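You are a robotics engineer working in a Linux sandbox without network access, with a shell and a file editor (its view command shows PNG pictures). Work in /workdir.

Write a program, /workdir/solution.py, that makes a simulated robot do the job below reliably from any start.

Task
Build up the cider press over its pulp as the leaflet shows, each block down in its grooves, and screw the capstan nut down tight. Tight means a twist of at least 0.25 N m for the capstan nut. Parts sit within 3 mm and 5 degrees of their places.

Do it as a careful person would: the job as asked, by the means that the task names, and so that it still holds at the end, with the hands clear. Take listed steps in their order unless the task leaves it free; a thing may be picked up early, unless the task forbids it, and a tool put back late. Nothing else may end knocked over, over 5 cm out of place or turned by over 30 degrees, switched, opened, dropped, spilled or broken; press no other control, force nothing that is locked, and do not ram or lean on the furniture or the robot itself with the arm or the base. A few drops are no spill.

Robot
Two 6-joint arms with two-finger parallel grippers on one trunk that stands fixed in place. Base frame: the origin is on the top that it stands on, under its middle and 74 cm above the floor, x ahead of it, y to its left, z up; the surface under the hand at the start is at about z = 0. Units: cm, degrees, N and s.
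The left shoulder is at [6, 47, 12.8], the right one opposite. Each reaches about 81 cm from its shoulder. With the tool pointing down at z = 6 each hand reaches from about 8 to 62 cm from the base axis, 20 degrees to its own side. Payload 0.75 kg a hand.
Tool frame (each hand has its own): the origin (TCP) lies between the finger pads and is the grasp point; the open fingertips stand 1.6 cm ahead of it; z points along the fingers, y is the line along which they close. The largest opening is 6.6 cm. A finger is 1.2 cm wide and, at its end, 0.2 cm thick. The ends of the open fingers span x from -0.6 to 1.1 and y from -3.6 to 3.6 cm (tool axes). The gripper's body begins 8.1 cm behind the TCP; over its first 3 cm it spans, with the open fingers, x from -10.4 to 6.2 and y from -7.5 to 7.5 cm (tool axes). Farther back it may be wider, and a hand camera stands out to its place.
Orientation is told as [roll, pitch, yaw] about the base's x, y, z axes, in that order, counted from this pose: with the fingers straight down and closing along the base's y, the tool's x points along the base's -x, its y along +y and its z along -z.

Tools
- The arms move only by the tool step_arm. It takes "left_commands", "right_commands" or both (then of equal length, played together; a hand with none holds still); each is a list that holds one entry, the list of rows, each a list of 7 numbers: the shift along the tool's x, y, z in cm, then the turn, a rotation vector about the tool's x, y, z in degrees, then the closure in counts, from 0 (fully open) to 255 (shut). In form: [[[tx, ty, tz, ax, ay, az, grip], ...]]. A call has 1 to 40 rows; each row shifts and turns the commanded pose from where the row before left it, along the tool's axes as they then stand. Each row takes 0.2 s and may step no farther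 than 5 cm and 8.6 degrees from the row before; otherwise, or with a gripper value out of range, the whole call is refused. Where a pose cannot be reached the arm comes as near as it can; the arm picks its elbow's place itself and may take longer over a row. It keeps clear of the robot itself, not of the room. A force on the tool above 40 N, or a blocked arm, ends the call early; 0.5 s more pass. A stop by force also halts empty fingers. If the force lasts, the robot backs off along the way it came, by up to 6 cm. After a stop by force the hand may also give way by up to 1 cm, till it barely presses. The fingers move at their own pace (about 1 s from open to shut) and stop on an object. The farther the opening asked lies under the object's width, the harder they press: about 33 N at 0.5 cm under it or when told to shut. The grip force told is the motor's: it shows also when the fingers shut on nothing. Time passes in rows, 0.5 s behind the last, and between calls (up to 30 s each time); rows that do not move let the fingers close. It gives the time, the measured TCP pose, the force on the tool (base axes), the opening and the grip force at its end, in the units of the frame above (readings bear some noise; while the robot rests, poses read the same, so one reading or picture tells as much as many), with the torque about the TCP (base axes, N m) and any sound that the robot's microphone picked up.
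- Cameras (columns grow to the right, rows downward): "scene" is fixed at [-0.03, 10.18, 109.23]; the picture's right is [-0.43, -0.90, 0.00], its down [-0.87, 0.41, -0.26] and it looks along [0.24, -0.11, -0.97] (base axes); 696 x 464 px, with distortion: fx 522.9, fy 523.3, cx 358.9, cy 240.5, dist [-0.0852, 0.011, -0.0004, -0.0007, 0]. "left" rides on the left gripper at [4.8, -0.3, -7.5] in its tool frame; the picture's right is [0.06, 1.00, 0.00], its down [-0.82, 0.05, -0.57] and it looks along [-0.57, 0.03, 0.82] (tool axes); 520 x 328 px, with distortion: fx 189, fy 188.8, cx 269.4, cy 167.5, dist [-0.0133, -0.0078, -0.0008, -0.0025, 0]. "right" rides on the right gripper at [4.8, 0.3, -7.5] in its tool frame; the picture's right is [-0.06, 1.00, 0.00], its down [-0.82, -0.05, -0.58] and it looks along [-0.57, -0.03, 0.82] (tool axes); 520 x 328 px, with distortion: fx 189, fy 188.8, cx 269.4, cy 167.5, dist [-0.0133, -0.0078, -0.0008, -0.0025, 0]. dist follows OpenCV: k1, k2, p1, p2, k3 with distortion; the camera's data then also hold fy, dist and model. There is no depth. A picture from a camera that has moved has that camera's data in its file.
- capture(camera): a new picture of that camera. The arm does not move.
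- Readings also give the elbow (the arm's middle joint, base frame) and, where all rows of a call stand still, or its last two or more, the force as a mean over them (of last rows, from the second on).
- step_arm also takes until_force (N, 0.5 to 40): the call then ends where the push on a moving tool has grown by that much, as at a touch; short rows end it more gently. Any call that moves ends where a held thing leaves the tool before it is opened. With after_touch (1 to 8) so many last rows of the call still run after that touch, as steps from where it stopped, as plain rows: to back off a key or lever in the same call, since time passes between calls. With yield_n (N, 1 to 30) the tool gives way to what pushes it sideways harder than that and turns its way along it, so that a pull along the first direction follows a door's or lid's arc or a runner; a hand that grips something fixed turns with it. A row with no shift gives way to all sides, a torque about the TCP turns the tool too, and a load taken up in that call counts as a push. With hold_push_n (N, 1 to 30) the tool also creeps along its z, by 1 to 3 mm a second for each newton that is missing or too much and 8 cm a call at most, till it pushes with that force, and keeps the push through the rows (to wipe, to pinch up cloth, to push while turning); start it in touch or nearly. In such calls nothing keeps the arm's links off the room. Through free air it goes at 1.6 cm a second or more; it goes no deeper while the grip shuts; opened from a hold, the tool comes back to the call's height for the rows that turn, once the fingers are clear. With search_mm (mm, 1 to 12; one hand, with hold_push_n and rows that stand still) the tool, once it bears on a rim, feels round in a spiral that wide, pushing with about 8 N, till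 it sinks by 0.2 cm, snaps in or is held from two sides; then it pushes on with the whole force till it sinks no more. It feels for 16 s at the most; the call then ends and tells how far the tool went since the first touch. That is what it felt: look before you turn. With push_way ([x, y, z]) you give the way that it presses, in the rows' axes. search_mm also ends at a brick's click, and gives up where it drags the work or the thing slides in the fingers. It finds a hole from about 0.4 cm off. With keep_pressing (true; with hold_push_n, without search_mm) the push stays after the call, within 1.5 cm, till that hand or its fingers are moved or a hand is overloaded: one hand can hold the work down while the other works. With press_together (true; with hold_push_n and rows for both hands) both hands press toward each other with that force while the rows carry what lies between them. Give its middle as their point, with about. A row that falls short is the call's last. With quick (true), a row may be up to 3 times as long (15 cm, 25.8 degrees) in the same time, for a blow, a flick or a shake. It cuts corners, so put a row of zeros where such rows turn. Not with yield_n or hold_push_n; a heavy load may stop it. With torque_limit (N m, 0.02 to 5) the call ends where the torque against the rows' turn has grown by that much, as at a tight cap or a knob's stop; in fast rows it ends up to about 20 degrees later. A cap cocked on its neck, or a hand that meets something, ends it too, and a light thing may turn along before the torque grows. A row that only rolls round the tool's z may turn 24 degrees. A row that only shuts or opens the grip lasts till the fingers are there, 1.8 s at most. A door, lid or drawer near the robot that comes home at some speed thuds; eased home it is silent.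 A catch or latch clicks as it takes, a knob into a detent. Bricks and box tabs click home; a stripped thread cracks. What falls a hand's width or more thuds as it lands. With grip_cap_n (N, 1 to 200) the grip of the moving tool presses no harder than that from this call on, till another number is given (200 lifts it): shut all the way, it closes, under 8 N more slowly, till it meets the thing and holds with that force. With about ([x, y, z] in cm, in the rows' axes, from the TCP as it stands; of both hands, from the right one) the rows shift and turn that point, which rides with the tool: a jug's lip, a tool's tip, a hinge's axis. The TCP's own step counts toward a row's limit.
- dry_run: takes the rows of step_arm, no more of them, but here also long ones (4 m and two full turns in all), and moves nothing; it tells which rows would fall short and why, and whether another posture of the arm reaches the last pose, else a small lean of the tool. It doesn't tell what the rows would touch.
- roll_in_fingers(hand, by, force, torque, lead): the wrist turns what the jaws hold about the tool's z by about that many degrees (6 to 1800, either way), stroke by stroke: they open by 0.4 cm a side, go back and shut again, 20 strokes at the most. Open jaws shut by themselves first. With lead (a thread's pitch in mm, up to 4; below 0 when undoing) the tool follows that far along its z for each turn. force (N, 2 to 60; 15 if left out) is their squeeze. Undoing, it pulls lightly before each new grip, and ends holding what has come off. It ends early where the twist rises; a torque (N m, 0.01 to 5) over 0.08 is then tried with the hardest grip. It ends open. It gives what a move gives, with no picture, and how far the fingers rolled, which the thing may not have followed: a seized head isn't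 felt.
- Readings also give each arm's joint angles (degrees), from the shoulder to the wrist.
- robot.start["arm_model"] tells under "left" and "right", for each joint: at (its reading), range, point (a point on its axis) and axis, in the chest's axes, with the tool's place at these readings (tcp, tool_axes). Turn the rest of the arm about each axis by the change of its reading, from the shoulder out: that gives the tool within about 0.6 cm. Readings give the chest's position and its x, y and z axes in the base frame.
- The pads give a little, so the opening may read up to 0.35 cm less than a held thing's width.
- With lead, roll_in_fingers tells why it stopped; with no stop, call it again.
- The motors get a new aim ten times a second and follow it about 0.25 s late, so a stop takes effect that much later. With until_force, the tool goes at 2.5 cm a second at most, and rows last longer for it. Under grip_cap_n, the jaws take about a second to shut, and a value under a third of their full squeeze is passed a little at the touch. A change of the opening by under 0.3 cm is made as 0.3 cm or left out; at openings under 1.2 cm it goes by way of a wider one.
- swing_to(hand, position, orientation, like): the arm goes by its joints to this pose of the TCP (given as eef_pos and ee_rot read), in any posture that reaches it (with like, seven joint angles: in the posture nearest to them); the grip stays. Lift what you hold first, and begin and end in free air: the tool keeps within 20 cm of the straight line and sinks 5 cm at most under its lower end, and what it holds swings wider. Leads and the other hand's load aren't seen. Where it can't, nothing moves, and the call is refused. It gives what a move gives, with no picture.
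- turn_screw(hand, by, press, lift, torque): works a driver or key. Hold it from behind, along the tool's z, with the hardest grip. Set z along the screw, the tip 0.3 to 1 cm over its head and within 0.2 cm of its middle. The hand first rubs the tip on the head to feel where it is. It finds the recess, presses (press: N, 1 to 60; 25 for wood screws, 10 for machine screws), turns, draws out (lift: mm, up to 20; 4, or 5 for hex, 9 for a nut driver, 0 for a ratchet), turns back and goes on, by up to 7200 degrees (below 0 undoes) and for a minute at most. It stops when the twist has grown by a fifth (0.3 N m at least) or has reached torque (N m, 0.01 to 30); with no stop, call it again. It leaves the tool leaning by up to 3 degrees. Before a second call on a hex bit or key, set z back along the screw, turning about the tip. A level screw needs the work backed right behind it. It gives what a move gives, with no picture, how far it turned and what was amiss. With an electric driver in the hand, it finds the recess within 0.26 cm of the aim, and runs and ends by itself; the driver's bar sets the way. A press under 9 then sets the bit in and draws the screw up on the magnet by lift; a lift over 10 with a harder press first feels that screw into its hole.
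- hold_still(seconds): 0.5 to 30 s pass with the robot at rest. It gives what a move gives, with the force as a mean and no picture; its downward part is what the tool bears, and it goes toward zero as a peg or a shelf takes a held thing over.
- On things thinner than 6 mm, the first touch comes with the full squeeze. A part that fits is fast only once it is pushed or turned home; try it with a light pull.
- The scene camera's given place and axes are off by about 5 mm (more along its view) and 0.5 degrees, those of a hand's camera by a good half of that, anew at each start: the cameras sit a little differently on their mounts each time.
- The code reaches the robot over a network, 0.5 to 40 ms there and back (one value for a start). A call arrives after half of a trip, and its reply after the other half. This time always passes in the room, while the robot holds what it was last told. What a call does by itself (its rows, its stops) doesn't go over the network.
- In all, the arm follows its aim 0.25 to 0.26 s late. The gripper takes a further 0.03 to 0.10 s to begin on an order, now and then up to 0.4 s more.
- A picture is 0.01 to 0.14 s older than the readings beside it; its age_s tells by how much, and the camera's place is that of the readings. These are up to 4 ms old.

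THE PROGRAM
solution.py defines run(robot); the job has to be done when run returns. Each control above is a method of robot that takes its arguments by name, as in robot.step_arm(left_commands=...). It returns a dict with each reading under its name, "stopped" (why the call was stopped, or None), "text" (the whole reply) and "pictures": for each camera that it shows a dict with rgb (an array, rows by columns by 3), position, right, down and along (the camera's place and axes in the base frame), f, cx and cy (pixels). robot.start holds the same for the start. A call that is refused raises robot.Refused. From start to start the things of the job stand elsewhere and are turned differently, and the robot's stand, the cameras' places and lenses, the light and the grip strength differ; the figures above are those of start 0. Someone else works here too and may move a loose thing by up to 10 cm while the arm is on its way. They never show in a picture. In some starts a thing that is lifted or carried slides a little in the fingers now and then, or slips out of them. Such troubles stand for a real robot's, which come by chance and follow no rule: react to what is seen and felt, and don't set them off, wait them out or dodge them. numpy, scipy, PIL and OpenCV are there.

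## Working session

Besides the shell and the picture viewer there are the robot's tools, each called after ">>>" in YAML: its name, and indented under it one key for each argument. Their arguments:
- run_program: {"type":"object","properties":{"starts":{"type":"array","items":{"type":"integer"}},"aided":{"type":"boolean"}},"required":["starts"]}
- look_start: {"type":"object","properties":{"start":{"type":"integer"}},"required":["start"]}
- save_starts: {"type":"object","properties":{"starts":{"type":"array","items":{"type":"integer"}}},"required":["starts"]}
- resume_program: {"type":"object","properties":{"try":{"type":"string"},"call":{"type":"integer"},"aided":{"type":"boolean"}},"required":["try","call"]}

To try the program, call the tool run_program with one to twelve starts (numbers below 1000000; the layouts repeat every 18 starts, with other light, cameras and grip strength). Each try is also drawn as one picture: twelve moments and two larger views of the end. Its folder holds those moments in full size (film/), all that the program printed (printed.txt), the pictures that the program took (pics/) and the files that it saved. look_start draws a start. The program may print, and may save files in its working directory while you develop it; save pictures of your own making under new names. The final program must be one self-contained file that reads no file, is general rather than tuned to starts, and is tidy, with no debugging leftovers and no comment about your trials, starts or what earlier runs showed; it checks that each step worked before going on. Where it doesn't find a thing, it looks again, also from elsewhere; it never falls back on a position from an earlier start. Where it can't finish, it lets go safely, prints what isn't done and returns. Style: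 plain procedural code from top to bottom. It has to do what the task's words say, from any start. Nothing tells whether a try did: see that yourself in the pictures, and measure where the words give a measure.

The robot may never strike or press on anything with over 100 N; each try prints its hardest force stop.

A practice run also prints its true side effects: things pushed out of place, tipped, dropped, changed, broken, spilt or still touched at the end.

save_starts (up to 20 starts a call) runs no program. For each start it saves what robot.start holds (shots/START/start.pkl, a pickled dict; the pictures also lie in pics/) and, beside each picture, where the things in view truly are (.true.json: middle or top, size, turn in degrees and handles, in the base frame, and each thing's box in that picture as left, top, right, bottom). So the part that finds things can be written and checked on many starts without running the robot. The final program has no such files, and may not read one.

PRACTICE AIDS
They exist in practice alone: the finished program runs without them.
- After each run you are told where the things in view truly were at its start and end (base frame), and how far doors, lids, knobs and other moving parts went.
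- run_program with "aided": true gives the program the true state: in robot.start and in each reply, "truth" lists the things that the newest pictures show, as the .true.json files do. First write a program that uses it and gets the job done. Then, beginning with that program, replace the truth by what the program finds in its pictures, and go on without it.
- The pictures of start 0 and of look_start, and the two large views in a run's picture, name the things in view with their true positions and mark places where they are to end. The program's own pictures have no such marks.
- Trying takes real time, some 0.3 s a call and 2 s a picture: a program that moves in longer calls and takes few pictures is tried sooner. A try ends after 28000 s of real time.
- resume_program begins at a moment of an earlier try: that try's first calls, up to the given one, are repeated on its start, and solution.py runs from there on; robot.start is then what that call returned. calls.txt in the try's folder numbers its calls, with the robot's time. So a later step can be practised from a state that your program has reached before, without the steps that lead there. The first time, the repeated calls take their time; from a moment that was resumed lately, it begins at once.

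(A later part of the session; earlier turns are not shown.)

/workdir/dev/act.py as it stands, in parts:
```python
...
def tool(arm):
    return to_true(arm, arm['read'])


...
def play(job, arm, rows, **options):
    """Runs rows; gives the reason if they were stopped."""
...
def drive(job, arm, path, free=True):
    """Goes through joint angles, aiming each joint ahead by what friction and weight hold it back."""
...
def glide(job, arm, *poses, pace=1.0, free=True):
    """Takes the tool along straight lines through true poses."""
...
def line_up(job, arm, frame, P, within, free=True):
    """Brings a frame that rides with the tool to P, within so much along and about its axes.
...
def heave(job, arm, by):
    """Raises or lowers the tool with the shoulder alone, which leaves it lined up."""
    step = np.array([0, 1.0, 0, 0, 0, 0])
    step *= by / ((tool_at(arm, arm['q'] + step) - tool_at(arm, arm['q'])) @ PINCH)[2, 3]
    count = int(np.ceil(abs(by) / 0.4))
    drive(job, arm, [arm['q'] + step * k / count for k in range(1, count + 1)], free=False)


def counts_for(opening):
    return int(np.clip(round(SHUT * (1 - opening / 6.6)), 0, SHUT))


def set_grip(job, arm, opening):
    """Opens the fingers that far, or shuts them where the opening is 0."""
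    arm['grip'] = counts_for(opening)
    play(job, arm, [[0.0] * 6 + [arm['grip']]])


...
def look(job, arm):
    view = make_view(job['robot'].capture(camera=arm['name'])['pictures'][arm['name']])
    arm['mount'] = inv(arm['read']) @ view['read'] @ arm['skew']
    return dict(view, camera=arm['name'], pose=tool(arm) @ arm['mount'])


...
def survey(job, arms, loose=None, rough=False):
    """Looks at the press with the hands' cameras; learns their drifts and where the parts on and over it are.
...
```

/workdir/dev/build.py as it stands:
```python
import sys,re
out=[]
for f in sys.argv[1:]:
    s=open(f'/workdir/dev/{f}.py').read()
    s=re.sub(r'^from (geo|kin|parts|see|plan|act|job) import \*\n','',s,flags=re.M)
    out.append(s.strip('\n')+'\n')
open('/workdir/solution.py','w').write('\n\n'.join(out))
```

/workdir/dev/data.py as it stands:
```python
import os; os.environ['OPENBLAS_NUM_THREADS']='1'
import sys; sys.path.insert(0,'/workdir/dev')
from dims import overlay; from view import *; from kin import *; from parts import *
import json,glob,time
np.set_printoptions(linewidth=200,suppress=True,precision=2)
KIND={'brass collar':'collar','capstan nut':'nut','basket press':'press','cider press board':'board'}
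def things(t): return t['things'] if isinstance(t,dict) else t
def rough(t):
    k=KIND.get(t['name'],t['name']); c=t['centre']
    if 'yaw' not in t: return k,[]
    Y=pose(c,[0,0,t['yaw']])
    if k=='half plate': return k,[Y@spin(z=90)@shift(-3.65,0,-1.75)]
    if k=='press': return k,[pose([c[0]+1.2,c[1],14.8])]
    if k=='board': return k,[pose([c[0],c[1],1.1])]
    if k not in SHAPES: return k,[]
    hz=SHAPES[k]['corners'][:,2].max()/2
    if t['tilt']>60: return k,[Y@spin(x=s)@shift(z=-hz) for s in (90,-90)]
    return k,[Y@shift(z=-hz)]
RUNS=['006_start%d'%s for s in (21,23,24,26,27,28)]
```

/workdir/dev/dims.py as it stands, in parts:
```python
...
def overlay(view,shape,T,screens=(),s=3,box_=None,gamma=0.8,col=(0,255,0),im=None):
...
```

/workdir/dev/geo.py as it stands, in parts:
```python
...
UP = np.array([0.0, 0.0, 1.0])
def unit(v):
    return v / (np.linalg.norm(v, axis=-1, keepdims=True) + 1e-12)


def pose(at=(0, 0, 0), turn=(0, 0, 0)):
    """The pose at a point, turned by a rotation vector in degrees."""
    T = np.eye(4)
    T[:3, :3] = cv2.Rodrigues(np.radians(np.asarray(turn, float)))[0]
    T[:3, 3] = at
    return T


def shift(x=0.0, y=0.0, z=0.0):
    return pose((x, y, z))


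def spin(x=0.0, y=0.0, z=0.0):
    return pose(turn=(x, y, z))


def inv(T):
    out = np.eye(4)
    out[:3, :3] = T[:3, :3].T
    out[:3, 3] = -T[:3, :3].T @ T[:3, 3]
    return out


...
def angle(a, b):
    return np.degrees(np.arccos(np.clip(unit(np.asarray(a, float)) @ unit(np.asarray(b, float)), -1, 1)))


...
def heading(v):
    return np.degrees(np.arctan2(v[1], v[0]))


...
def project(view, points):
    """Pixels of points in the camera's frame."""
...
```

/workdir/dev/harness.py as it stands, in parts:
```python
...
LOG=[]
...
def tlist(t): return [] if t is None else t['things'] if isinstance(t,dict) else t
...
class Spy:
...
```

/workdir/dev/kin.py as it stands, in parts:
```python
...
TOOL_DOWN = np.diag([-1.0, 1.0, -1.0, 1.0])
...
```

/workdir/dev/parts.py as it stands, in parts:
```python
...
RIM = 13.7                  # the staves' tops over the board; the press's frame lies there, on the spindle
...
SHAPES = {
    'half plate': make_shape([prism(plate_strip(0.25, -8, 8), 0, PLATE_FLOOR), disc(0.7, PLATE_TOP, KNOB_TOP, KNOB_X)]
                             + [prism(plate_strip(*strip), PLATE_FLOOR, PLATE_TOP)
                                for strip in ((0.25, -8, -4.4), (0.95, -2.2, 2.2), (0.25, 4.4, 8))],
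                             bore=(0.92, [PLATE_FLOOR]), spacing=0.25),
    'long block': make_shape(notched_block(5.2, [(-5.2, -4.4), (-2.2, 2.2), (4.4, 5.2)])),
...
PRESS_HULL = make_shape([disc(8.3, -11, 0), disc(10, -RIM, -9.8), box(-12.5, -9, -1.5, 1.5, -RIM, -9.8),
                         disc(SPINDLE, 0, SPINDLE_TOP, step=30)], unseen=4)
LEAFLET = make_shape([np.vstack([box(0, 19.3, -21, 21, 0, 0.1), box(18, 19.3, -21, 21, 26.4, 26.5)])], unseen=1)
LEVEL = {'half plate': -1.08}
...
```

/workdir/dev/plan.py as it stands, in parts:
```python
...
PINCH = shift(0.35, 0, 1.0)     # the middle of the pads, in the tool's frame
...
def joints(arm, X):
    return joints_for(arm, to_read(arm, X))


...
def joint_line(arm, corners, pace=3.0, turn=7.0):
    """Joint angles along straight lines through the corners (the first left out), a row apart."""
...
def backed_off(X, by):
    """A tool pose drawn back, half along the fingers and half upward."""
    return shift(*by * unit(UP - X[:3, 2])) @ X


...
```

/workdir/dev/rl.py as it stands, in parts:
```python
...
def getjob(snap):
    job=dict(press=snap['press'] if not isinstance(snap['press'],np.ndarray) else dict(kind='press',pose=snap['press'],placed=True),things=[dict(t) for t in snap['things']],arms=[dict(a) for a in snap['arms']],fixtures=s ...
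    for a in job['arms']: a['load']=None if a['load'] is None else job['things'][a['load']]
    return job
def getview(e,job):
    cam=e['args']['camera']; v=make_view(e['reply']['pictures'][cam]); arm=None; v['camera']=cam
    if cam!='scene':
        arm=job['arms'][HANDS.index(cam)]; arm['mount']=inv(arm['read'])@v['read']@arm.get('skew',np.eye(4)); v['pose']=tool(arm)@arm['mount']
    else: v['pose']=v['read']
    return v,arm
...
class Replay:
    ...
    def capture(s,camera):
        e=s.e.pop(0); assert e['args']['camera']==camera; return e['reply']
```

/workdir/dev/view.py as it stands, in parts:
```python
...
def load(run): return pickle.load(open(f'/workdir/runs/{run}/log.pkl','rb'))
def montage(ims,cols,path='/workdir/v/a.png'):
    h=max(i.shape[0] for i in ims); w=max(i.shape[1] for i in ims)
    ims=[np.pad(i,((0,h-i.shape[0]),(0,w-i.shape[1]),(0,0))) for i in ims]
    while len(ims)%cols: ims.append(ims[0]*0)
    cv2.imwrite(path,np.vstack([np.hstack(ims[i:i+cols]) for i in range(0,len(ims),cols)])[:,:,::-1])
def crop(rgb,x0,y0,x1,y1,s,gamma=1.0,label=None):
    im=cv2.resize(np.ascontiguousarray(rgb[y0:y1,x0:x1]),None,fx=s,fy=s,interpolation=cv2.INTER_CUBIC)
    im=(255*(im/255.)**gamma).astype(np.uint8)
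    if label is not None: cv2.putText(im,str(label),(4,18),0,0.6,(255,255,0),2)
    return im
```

```bash
cd /workdir/dev; export OPENBLAS_NUM_THREADS=1; python3 -c "
from rl import *
L=load('015_start4'); ims=[]
for e in L[250:-1]:
    if e['call']=='capture' and e['args']['camera']=='left':
        j=getjob(L[e['n']]['job']); t=[t for t in j['things'] if t['kind']=='collar'][0]; tr=[x for x in things(e['reply']['truth']) if x['name']=='brass collar']
        P=inv(j['press']['pose'])@t['pose']; R=j['arms'][1]
        print(e['n'],P[:3,3]-[0,0,LEVEL['collar']],'tilt %.1f'%angle(P[:3,2],UP),tr and (tr[0]['centre'],tr[0]['tilt']),(inv(j['press']['pose'])@tool(R)@PINCH)[:3,3],tool(R)[:3,1],tool(R)[:3,2])
for e in L[-3:-1]+L[-12:-3]:
    if e['call']=='capture' and len(ims)<2:
        j=getjob(e['job']); v,a=getview(e,j); t=[t for t in j['things'] if t['kind']=='collar'][0]
        c=project(v,(inv(v['pose'])@t['pose'])[:3,3]).astype(int); w=40 if a['name']=='left' else 80; b=(c[0]-w,max(0,c[1]-w),c[0]+w,c[1]+w)
        ims.append(overlay(v,SHAPES['collar'],inv(v['pose'])@t['pose'],s=240//w,box_=b,gamma=.6))
montage(ims,2)
"
```

```text
256 [0.12 0.13 1.58] tilt 2.9 ([34.1, 0.5, 22.3], 23) [0.15 0.15 7.71] [ 0.24 -0.97  0.01] [ 0.5   0.11 -0.86]
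267 [0.06 0.18 1.23] tilt 0.4 ([34.0, 0.5, 22.1], 20) [0.05 0.12 7.51] [ 0.26 -0.97 -0.02] [ 0.54  0.16 -0.83]
279 [0.06 0.15 0.84] tilt 1.0 ([34.0, 0.5, 21.6], 18) [0.03 0.16 6.97] [ 0.24 -0.97 -0.  ] [ 0.54  0.14 -0.83]
283 [0.05 0.12 1.  ] tilt 1.1 ([34.0, 0.5, 21.4], 18) [0.07 0.14 6.78] [ 0.24 -0.97  0.  ] [ 0.54  0.13 -0.83]
287 [0.01 0.11 0.72] tilt 1.6 ([34.0, 0.5, 21.1], 17) [0.04 0.13 6.44] [ 0.24 -0.97  0.01] [ 0.54  0.12 -0.83]
291 [0.01 0.1  0.72] tilt 1.6 ([34.0, 0.6, 21.0], 15) [0.04 0.13 6.38] [ 0.24 -0.97  0.01] [ 0.54  0.12 -0.83]
295 [0.   0.09 0.71] tilt 1.9 ([34.0, 0.6, 21.0], 14) [0.06 0.16 6.34] [ 0.23 -0.97  0.01] [ 0.54  0.12 -0.83]
299 [-0.    0.07  0.73] tilt 2.2 ([34.0, 0.6, 20.9], 13) [0.02 0.16 6.33] [ 0.23 -0.97  0.02] [ 0.55  0.12 -0.83]
303 [-0.    0.07  0.75] tilt 2.7 ([34.0, 0.6, 20.9], 12) [0.07 0.16 6.32] [ 0.23 -0.97  0.02] [ 0.55  0.11 -0.83]
307 [-0.03  0.04  1.06] tilt 1.2 ([34.0, 0.6, 20.9], 12) [0.08 0.16 6.33] [ 0.23 -0.97  0.02] [ 0.55  0.11 -0.83]
312 [0.   0.06 0.75] tilt 1.4 ([34.1, 0.6, 20.8], 9) [0.12 0.17 6.23] [ 0.2  -0.98  0.01] [ 0.55  0.1  -0.83]
```

View /workdir/v/a.png

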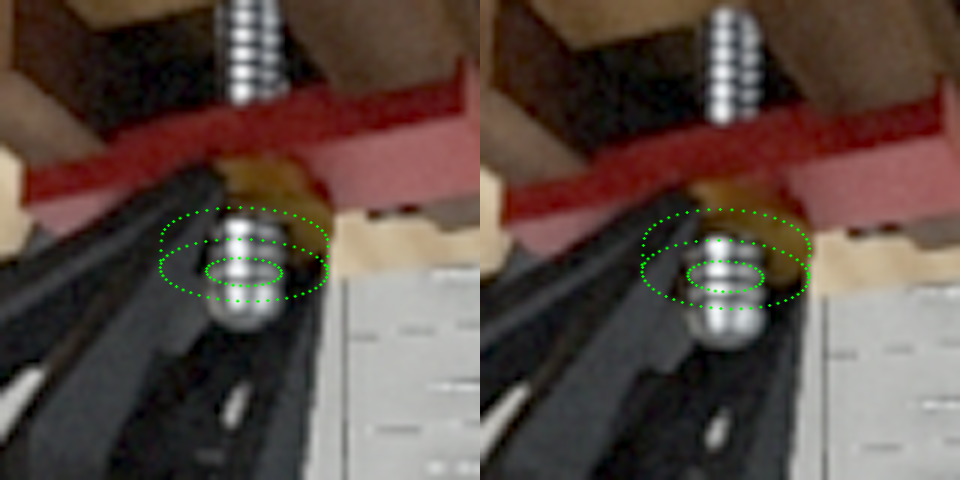

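```bash
cd /workdir/dev; export OPENBLAS_NUM_THREADS=1; cat >> harness.py <<'EOF'
def resumed_job(robot):
    import base64,zlib
    s=pickle.loads(zlib.decompress(base64.b64decode(STATE)))
    job=dict(s,robot=robot,dice=np.random.default_rng(0),notes=[])
    for a in job['arms']: a['load']=None if a['load'] is None else job['things'][a['load']]
    P=job['press']['pose']; job['fixtures']=[(PRESS_HULL,P),(SHAPES['board'],shift(z=-RIM)@P)]+[(LEAFLET,T) for T in s['fixtures']]
    robot.job=job
    return job
EOF
cat > mkstate.py <<'EOF'
# usage: mkstate.py run n  -> state.py holds the job as it was after call n (taken from the entry after it)
from rl import *
import base64,zlib
L=load(sys.argv[1]); n=int(sys.argv[2]); s=dict([e for e in L if e['n']==n+1][0]['job']); s['fixtures']=[T for _,T in s['fixtures'][2:]]
open('state.py','w').write('STATE=%r\n'%base64.b64encode(zlib.compress(pickle.dumps(s))))
EOF
python3 mkstate.py 015_start0 257; cat > x5.py <<'EOF'
def nut(robot,job,tag):
    T=tlist(robot.capture(camera='left')['truth']); a=job['arms'][1]
    print(tag,[(t['centre'],t['yaw'],t['tilt'],{k:v for k,v in t.items() if k not in('name','centre','yaw','tilt','box','size','kind')}) for t in T if 'nut' in t['name']],(tool(a)@PINCH)[:3,3].round(2))
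def run(robot):
    robot=Spy(robot); job=resumed_job(robot)
    try:
        L,R=job['arms']; nut(robot,job,'start')
        for by in (.6,.4,.4):
            heave(job,R,-by); nut(robot,job,'down')
        survey(job,[R,L],R['load'])
        R['load']=None; set_grip(job,R,6.6); nut(robot,job,'open')
        glide(job,R,backed_off(tool(R),3)); robot.hold_still(seconds=2); nut(robot,job,'off'); look(job,R)
    except Exception: print(traceback.format_exc()[-400:])
    robot.hold_still(seconds=0.5)
    pickle.dump(LOG,open('log.pkl','wb'))
EOF
python3 build.py geo kin parts plan act harness state x5
```

```text
(no output)
```

>>> resume_program:
  try: "015_start0"
  call: 258
  aided: true

```text
start 0: the program ran to its end; ended at 575 s after 16 calls; force stops 0; side effects: none; picture: runs/016_start0/film.png
truly, at the start (base frame, cm): half plate middle [23.6, 19.9, 2.9], turned -9.0 degrees; half plate middle [40.9, 21.9, 2.9], turned 91.0 degrees; long block middle [22.0, -29.1, 2.4], turned -52.0 degrees; long block middle [48.1, -30.9, 2.4], turned 178.0 degrees; dark block middle [15.9, -15.8, 1.3], turned -87.0 degrees; dark block middle [47.3, -15.8, 2.4], turned -57.0 degrees; thrust bar middle [31.0, 35.0, 2.7], turned 0.0 degrees; brass collar middle [38.0, -30.5, 2.4], turned -90.0 degrees; capstan nut middle [27.2, -38.9, 2.3], turned 70.0 degrees; basket press middle [32.8, 0.5, 11.9], turned -90.0 degrees; cider press board middle [34.0, 0.5, 1.3], turned -90.0 degrees; cider press leaflet middle [62.9, 3.4, 13.3], turned -88.0 degrees
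truly, at the end (base frame, cm): half plate middle [37.7, 0.3, 15.5], turned -90.0 degrees; half plate middle [30.4, 0.4, 15.5], turned 90.0 degrees; long block middle [34.2, 3.7, 16.3], turned 0.0 degrees; long block middle [34.1, -2.9, 16.3], turned 180.0 degrees; dark block middle [37.5, 0.6, 18.3], turned 90.0 degrees; dark block middle [30.9, 0.6, 18.3], turned -90.0 degrees; thrust bar middle [34.0, 0.5, 19.7], turned -180.0 degrees; brass collar middle [34.0, 0.5, 20.6], turned 119.0 degrees; capstan nut middle [34.0, 0.5, 23.2], turned 120.0 degrees; basket press middle [32.8, 0.5, 11.9], turned -90.0 degrees; cider press board middle [34.0, 0.5, 1.3], turned -90.0 degrees; cider press leaflet middle [62.9, 3.4, 13.3], turned -88.0 degrees
start [([34.1, 0.4, 24.7], 121.0, 1, {'foot_top_z': [23.5, 25.9]})] [34.02  0.62 24.92]
down [([34.3, 0.6, 23.8], 121.0, 1, {'foot_top_z': [22.6, 25.1]})] [34.24  0.79 24.15]
down [([34.3, 0.6, 23.8], 121.0, 1, {'foot_top_z': [22.5, 25.1]})] [34.22  0.8  24.11]
down [([34.3, 0.6, 23.8], 120.0, 1, {'foot_top_z': [22.5, 25.0]})] [34.19  0.83 24.07]
open [([34.0, 0.5, 23.2], 120.0, 0, {'foot_top_z': [22.0, 24.4]})] [34.13  0.86 24.01]
off [([34.0, 0.5, 23.2], 120.0, 0, {'foot_top_z': [22.0, 24.4]})] [ 3.474e+01 -1.000e-02  2.703e+01]
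```

```bash
cd /workdir/dev; export OPENBLAS_NUM_THREADS=1; tail -2 ../runs/016_start0/calls.txt; python3 mkstate.py 016_start0 15; cat > x5.py <<'EOF'
def nut(robot,job,tag):
    T=tlist(robot.capture(camera='left')['truth']); a=job['arms'][1]
    t=[t for t in T if 'nut' in t['name']][0]
    print(tag,t['centre'],t['yaw'],t['tilt'],[x['centre'][2] for x in T if 'bar' in x['name']]); return t
def key_pose(arm,N,height,lean,k):
    out=unit((arm['shoulder']-N[:3,3])*[1,1,0])
    X=N@spin(z=45+90*k)@TOOL_DOWN; X[:3,3]=0
    return shift(*N[:3,3]+UP*height)@pose(turn=np.cross(UP,out)*lean)@X@shift(z=-1.0)
def run(robot):
    robot=Spy(robot); job=resumed_job(robot)
    try:
        L,R=job['arms']; th=[t for t in job['things'] if t['kind']=='nut'][0]
        for stroke in range(5):
            t=nut(robot,job,'start'); th['pose']=pose(np.array(t['centre'])-[0,0,1.2],[0,0,t['yaw']]); N=th['pose']
            k=min([k for k in range(4) if joints(R,key_pose(R,N,1.7,13,k))[5]>-165],key=lambda k:joints(R,key_pose(R,N,1.7,13,k))[5])
            R['grip']=counts_for(4.2); A,B=key_pose(R,N,4.0,20,k),key_pose(R,N,1.7,13,k)
            drive(job,R,joint_line(R,[R['q'],joints(R,A)])); survey(job,[R,L],th,rough=True)
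            F=shift(z=1); line_up(job,R,F,A@F,(.12,.12,.3,2,2,3)); line_up(job,R,F,B@F,(.15,.15,.25,2.5,2.5,4))
            print(robot.n,R['q'].round(0),(th['pose'][:3,3]).round(2),heading(th['pose'][:3,0]).round(0)); look(job,R)
            stop=None
            while R['q'][5]<140 and not stop:
                n=int(min(8,(165-R['q'][5])//8))
                stop=play(job,R,[[0,0,0,0,0,8,R['grip']]]*n,torque_limit=0.3)
                nut(robot,job,'  q%.0f tq%.2f %s'%(R['q'][5],R['torque']@R['read'][:3,2],stop or ''))
            if stop: print(LOG[-2]['reply']['text'][:300]); break
            X=tool(R); glide(job,R,shift(z=2.3)@X@F@pose(turn=X[:3,:3].T@np.cross(UP,unit((R['shoulder']-N[:3,3])*[1,1,0]))*7)@inv(F))
    except Exception: print(traceback.format_exc()[-400:])
    robot.hold_still(seconds=0.5)
    pickle.dump(LOG,open('log.pkl','wb'))
EOF
python3 build.py geo kin parts plan act harness state x5
```

```text
273 573.8 s capture
274 574.9 s hold_still
```

>>> resume_program:
  try: "016_start0"
  call: 274
  aided: true

```text
start 0: the program ran to its end; ended at 641 s after 42 calls; force stops 1, the hardest at 47 N; side effects: none; picture: runs/017_start0/film.png
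truly, at the start (base frame, cm): half plate middle [23.6, 19.9, 2.9], turned -9.0 degrees; half plate middle [40.9, 21.9, 2.9], turned 91.0 degrees; long block middle [22.0, -29.1, 2.4], turned -52.0 degrees; long block middle [48.1, -30.9, 2.4], turned 178.0 degrees; dark block middle [15.9, -15.8, 1.3], turned -87.0 degrees; dark block middle [47.3, -15.8, 2.4], turned -57.0 degrees; thrust bar middle [31.0, 35.0, 2.7], turned 0.0 degrees; brass collar middle [38.0, -30.5, 2.4], turned -90.0 degrees; capstan nut middle [27.2, -38.9, 2.3], turned 70.0 degrees; basket press middle [32.8, 0.5, 11.9], turned -90.0 degrees; cider press board middle [34.0, 0.5, 1.3], turned -90.0 degrees; cider press leaflet middle [62.9, 3.4, 13.3], turned -88.0 degrees
truly, at the end (base frame, cm): half plate middle [37.7, 0.3, 15.5], turned -90.0 degrees; half plate middle [30.4, 0.4, 15.5], turned 90.0 degrees; long block middle [34.2, 3.7, 16.3], turned 0.0 degrees; long block middle [34.1, -2.9, 16.3], turned 180.0 degrees; dark block middle [37.5, 0.6, 18.3], turned 90.0 degrees; dark block middle [30.9, 0.6, 18.3], turned -90.0 degrees; thrust bar middle [34.0, 0.5, 19.7], turned -180.0 degrees; brass collar middle [34.0, 0.5, 20.6], turned 119.0 degrees; capstan nut middle [34.0, 0.5, 22.9], turned 23.0 degrees; basket press middle [32.8, 0.5, 11.9], turned -90.0 degrees; cider press board middle [34.0, 0.5, 1.3], turned -90.0 degrees; cider press leaflet middle [62.9, 3.4, 13.3], turned -88.0 degrees
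start [34.0, 0.5, 23.2] 120.0 0 [19.7]
5 [  60.   48.   21.   -2.   99. -105.] [34.04  0.37 21.93] 121.0
  q-42 tq-0.06  [34.0, 0.5, 23.1] 66.0 0 [19.7]
  q22 tq-0.06  [34.0, 0.5, 23.1] -1.0 0 [19.7]
  q86 tq-0.06  [34.0, 0.5, 23.1] -60.0 0 [19.7]
  q150 tq-0.03  [34.0, 0.5, 23.0] -138.0 0 [19.7]
start [34.0, 0.5, 23.0] -142.0 0 [19.7]
20 [  61.   49.   20.   -2.   99. -113.] [34.06  0.34 21.79] -141.0
  q-50 tq-0.05  [34.0, 0.5, 23.0] 163.0 0 [19.7]
  q14 tq-0.06  [34.0, 0.5, 23.0] 95.0 0 [19.7]
  q78 tq-0.06  [34.0, 0.5, 23.0] 39.0 0 [19.7]
  q142 tq-0.05  [34.0, 0.5, 22.9] -35.0 0 [19.7]
start [34.0, 0.5, 22.9] -41.0 0 [19.7]
ive(job, arm, [arm['q'] + step], free)
    ~~~~~^^^^^^^^^^^^^^^^^^^^^^^^^^^^^^^^^^^
  File "solution.py", line 699, in drive
    raise Trouble(f"the {arm['name']} arm was stopped: {stopped}")
<run_path>.Trouble: the right arm was stopped: stopped in row 3 (right hand): the force on the tool passed its limit at 47 N (the readings are from after the stop); the commanded pose is now the measured one
```

```bash
cd /workdir/dev; export OPENBLAS_NUM_THREADS=1; python3 -c "
from rl import *
L=load('017_start0'); ims=[]
for e in L[16:]:
    if e['n']<len(L):
        j=getjob(L[e['n']]['job']); R=j['arms'][1]; x=''
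        if e['call']=='capture': x=[(t['centre'][2],t['yaw']) for t in things(e['reply']['truth']) if 'nut' in t['name']]
        else: x=(e['reply']['right_contact_force'],(tool(R)@shift(z=1))[:3,3],'%.0f'%angle(-tool(R)[:3,2],UP),R['q'].round(0))
        print(e['n'],'/'.join(e['stack'][:2]),*x)
for n in (5,21,36):
    e=[e for e in L if e['n']>n and e['call']=='capture' and e['args']['camera']=='left'][0]; ims.append(crop(e['reply']['pictures']['left']['rgb'],215,90,325,200,4,.6))
montage(ims,3)
"
```

```text
17 drive/play [13.2, 22.7, 10.4] [33.88  0.56 25.88] 20 [  60.   40.   31.   -2.   89. -114.]
18 survey/look (23.0, -142.0)
19 survey/look (23.0, -142.0)
20 line_up/glide [-11.4, -21.4, -11.9] [34.06  0.57 23.33] 13 [  61.   49.   20.   -2.   99. -113.]
21 look (23.0, -142.0)
22 play [5.4, 7.4, 4.1] [34.15  0.56 22.93] 12 [ 60.  49.  21.  -2.  99. -50.]
23 nut (23.0, 163.0)
24 play [4.8, 5.7, 3.1] [34.26  0.48 23.08] 13 [60. 49. 21. -2. 99. 14.]
25 nut (23.0, 95.0)
26 play [-10.8, -21.5, -10.2] [34.48  0.23 23.34] 13 [60. 49. 20. -2. 99. 78.]
27 nut (23.0, 39.0)
28 play [-6.2, -13.2, -8.8] [34.29  0.4  22.74] 12 [ 60.  49.  21.  -2.  99. 142.]
29 nut (22.9, -35.0)
30 glide/drive [13.3, 23.5, 11.9] [34.17  0.32 25.1 ] 19 [ 60.  41.  32.  -2.  89. 142.]
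31 nut (22.9, -41.0)
32 drive/play [3.4, 4.6, -0.3] [33.96  0.55 25.99] 20 [  60.   40.   31.   -2.   89. -124.]
33 survey/look (22.9, 23.0)
34 survey/look (22.9, 23.0)
35 line_up/drive [3.1, 4.5, 6.7] [34.11  0.42 25.52] 20 [  60.   41.   31.   -3.   89. -124.]
36 line_up/drive [-4.1, -4.8, -2.1] [33.96  0.55 25.49] 20 [  60.   41.   31.   -2.   89. -124.]
37 line_up/glide [-8.3, -13.8, 5.8] [34.03  0.57 25.22] 16 [  60.   47.   21.   -1.   97. -125.]
38 line_up/drive [-9.4, -16.0, 9.5] [34.03  0.54 25.19] 16 [  60.   47.   20.   -1.   98. -125.]
39 line_up/drive [-10.3, -17.7, 11.4] [34.01  0.53 25.15] 15 [  60.   48.   19.   -2.   99. -125.]
40 line_up/drive [-13.0, -20.6, 13.3] [34.02  0.52 25.13] 15 [  60.   49.   17.   -2.  100. -125.]
41 line_up/drive [8.1, 15.1, 11.4] [33.99  0.61 25.17] 15 [  60.   49.   17.   -2.  100. -125.]Traceback (most recent call last):
  File "<string>", line 11, in <module>
    e=[e for e in L if e['n']>n and e['call']=='capture' and e['args']['camera']=='left'][0]; ims.append(crop(e['reply']['pictures']['left']['rgb'],215,90,325,200,4,.6))
      ~~~~~~~~~~~~~~~~~~~~~~~~~~~~~~~~~~~~~~~~~~~~~~~~~~~~~~~~~~~~~~~~~~~~~~~~~~~~~~~~~~~^^^
IndexError: list index out of range
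```

View /workdir/v/a.png

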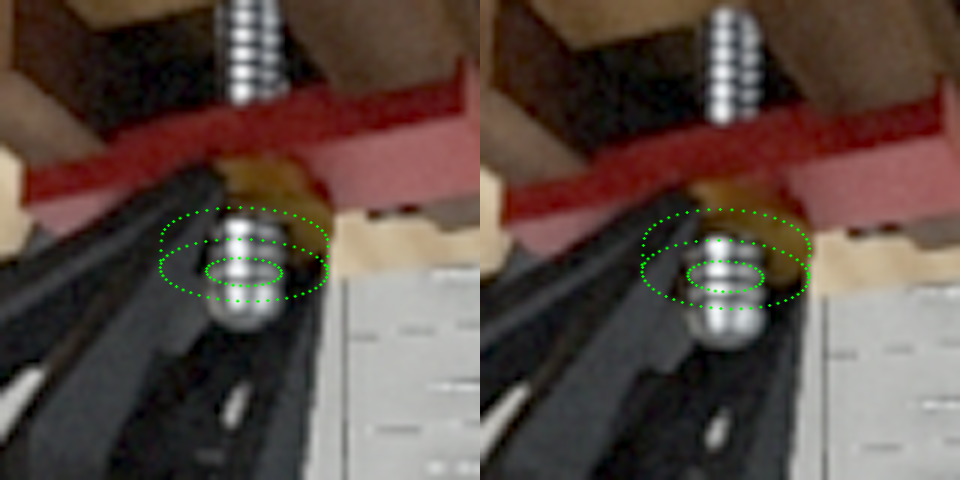

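```bash
cd /workdir/dev; export OPENBLAS_NUM_THREADS=1; python3 -c "
from rl import *
# residual after free moves, and number of line_up steps
import collections
for r in ('015_start0','015_start4','015_start13'):
    L=load(r); c=collections.Counter(); S=[]
    for e in L:
        c['/'.join(e['stack'][:2])]+=1
        S.append([a['sag'] for a in e['job']['arms']])
    S=np.array(S); print(r,dict(c.most_common(9))); print('sag range',S.min((0,1)),S.max((0,1)))
L=load('015_start0'); t=0; d=collections.Counter()
for e in L:
    if 't' in e['reply']: d['/'.join(e['stack'][:2])]+=e['reply']['t']-t; t=e['reply']['t']
print({k:round(v) for k,v in d.most_common(9)})
"
```

```text
015_start0 {'insert/survey': 60, 'insert/line_up': 41, 'pick/look': 27, 'survey/look': 22, 'pick/line_up': 18, 'insert/heave': 14, 'travel/drive': 11, 'take_post/travel': 9, 'take_post/survey': 9}
sag range [-0.31 -0.99 -0.96 -0.95 -0.6  -0.37] [0.39 0.28 1.08 0.58 0.42 1.31]
015_start4 {'insert/survey': 80, 'insert/line_up': 70, 'insert/heave': 35, 'pick/look': 26, 'pick/line_up': 18, 'survey/look': 14, 'travel/drive': 10, 'take_post/travel': 9, 'take_post/survey': 9}
sag range [-0.43 -0.85 -1.08 -0.55 -0.48 -0.9 ] [0.16 0.31 0.27 0.54 0.52 0.54]
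015_start13 {'insert/survey': 18, 'insert/line_up': 11, 'pick/look': 9, 'pick/line_up': 9, 'take_post/travel': 7, 'take_post/survey': 7, 'survey/look': 6, 'travel/drive': 5, 'pick/set_grip': 3}
sag range [-0.42 -0.71 -0.33 -0.2  -0.51 -0.26] [0.05 0.07 0.53 0.28 0.28 0.37]
{'travel/drive': 153, 'insert/line_up': 82, 'insert/travel': 81, 'insert/heave': 57, 'pick/line_up': 54, 'take_post/travel': 41, 'let_go/set_grip': 39, 'pick/glide': 17, 'let_go/glide': 14}
```

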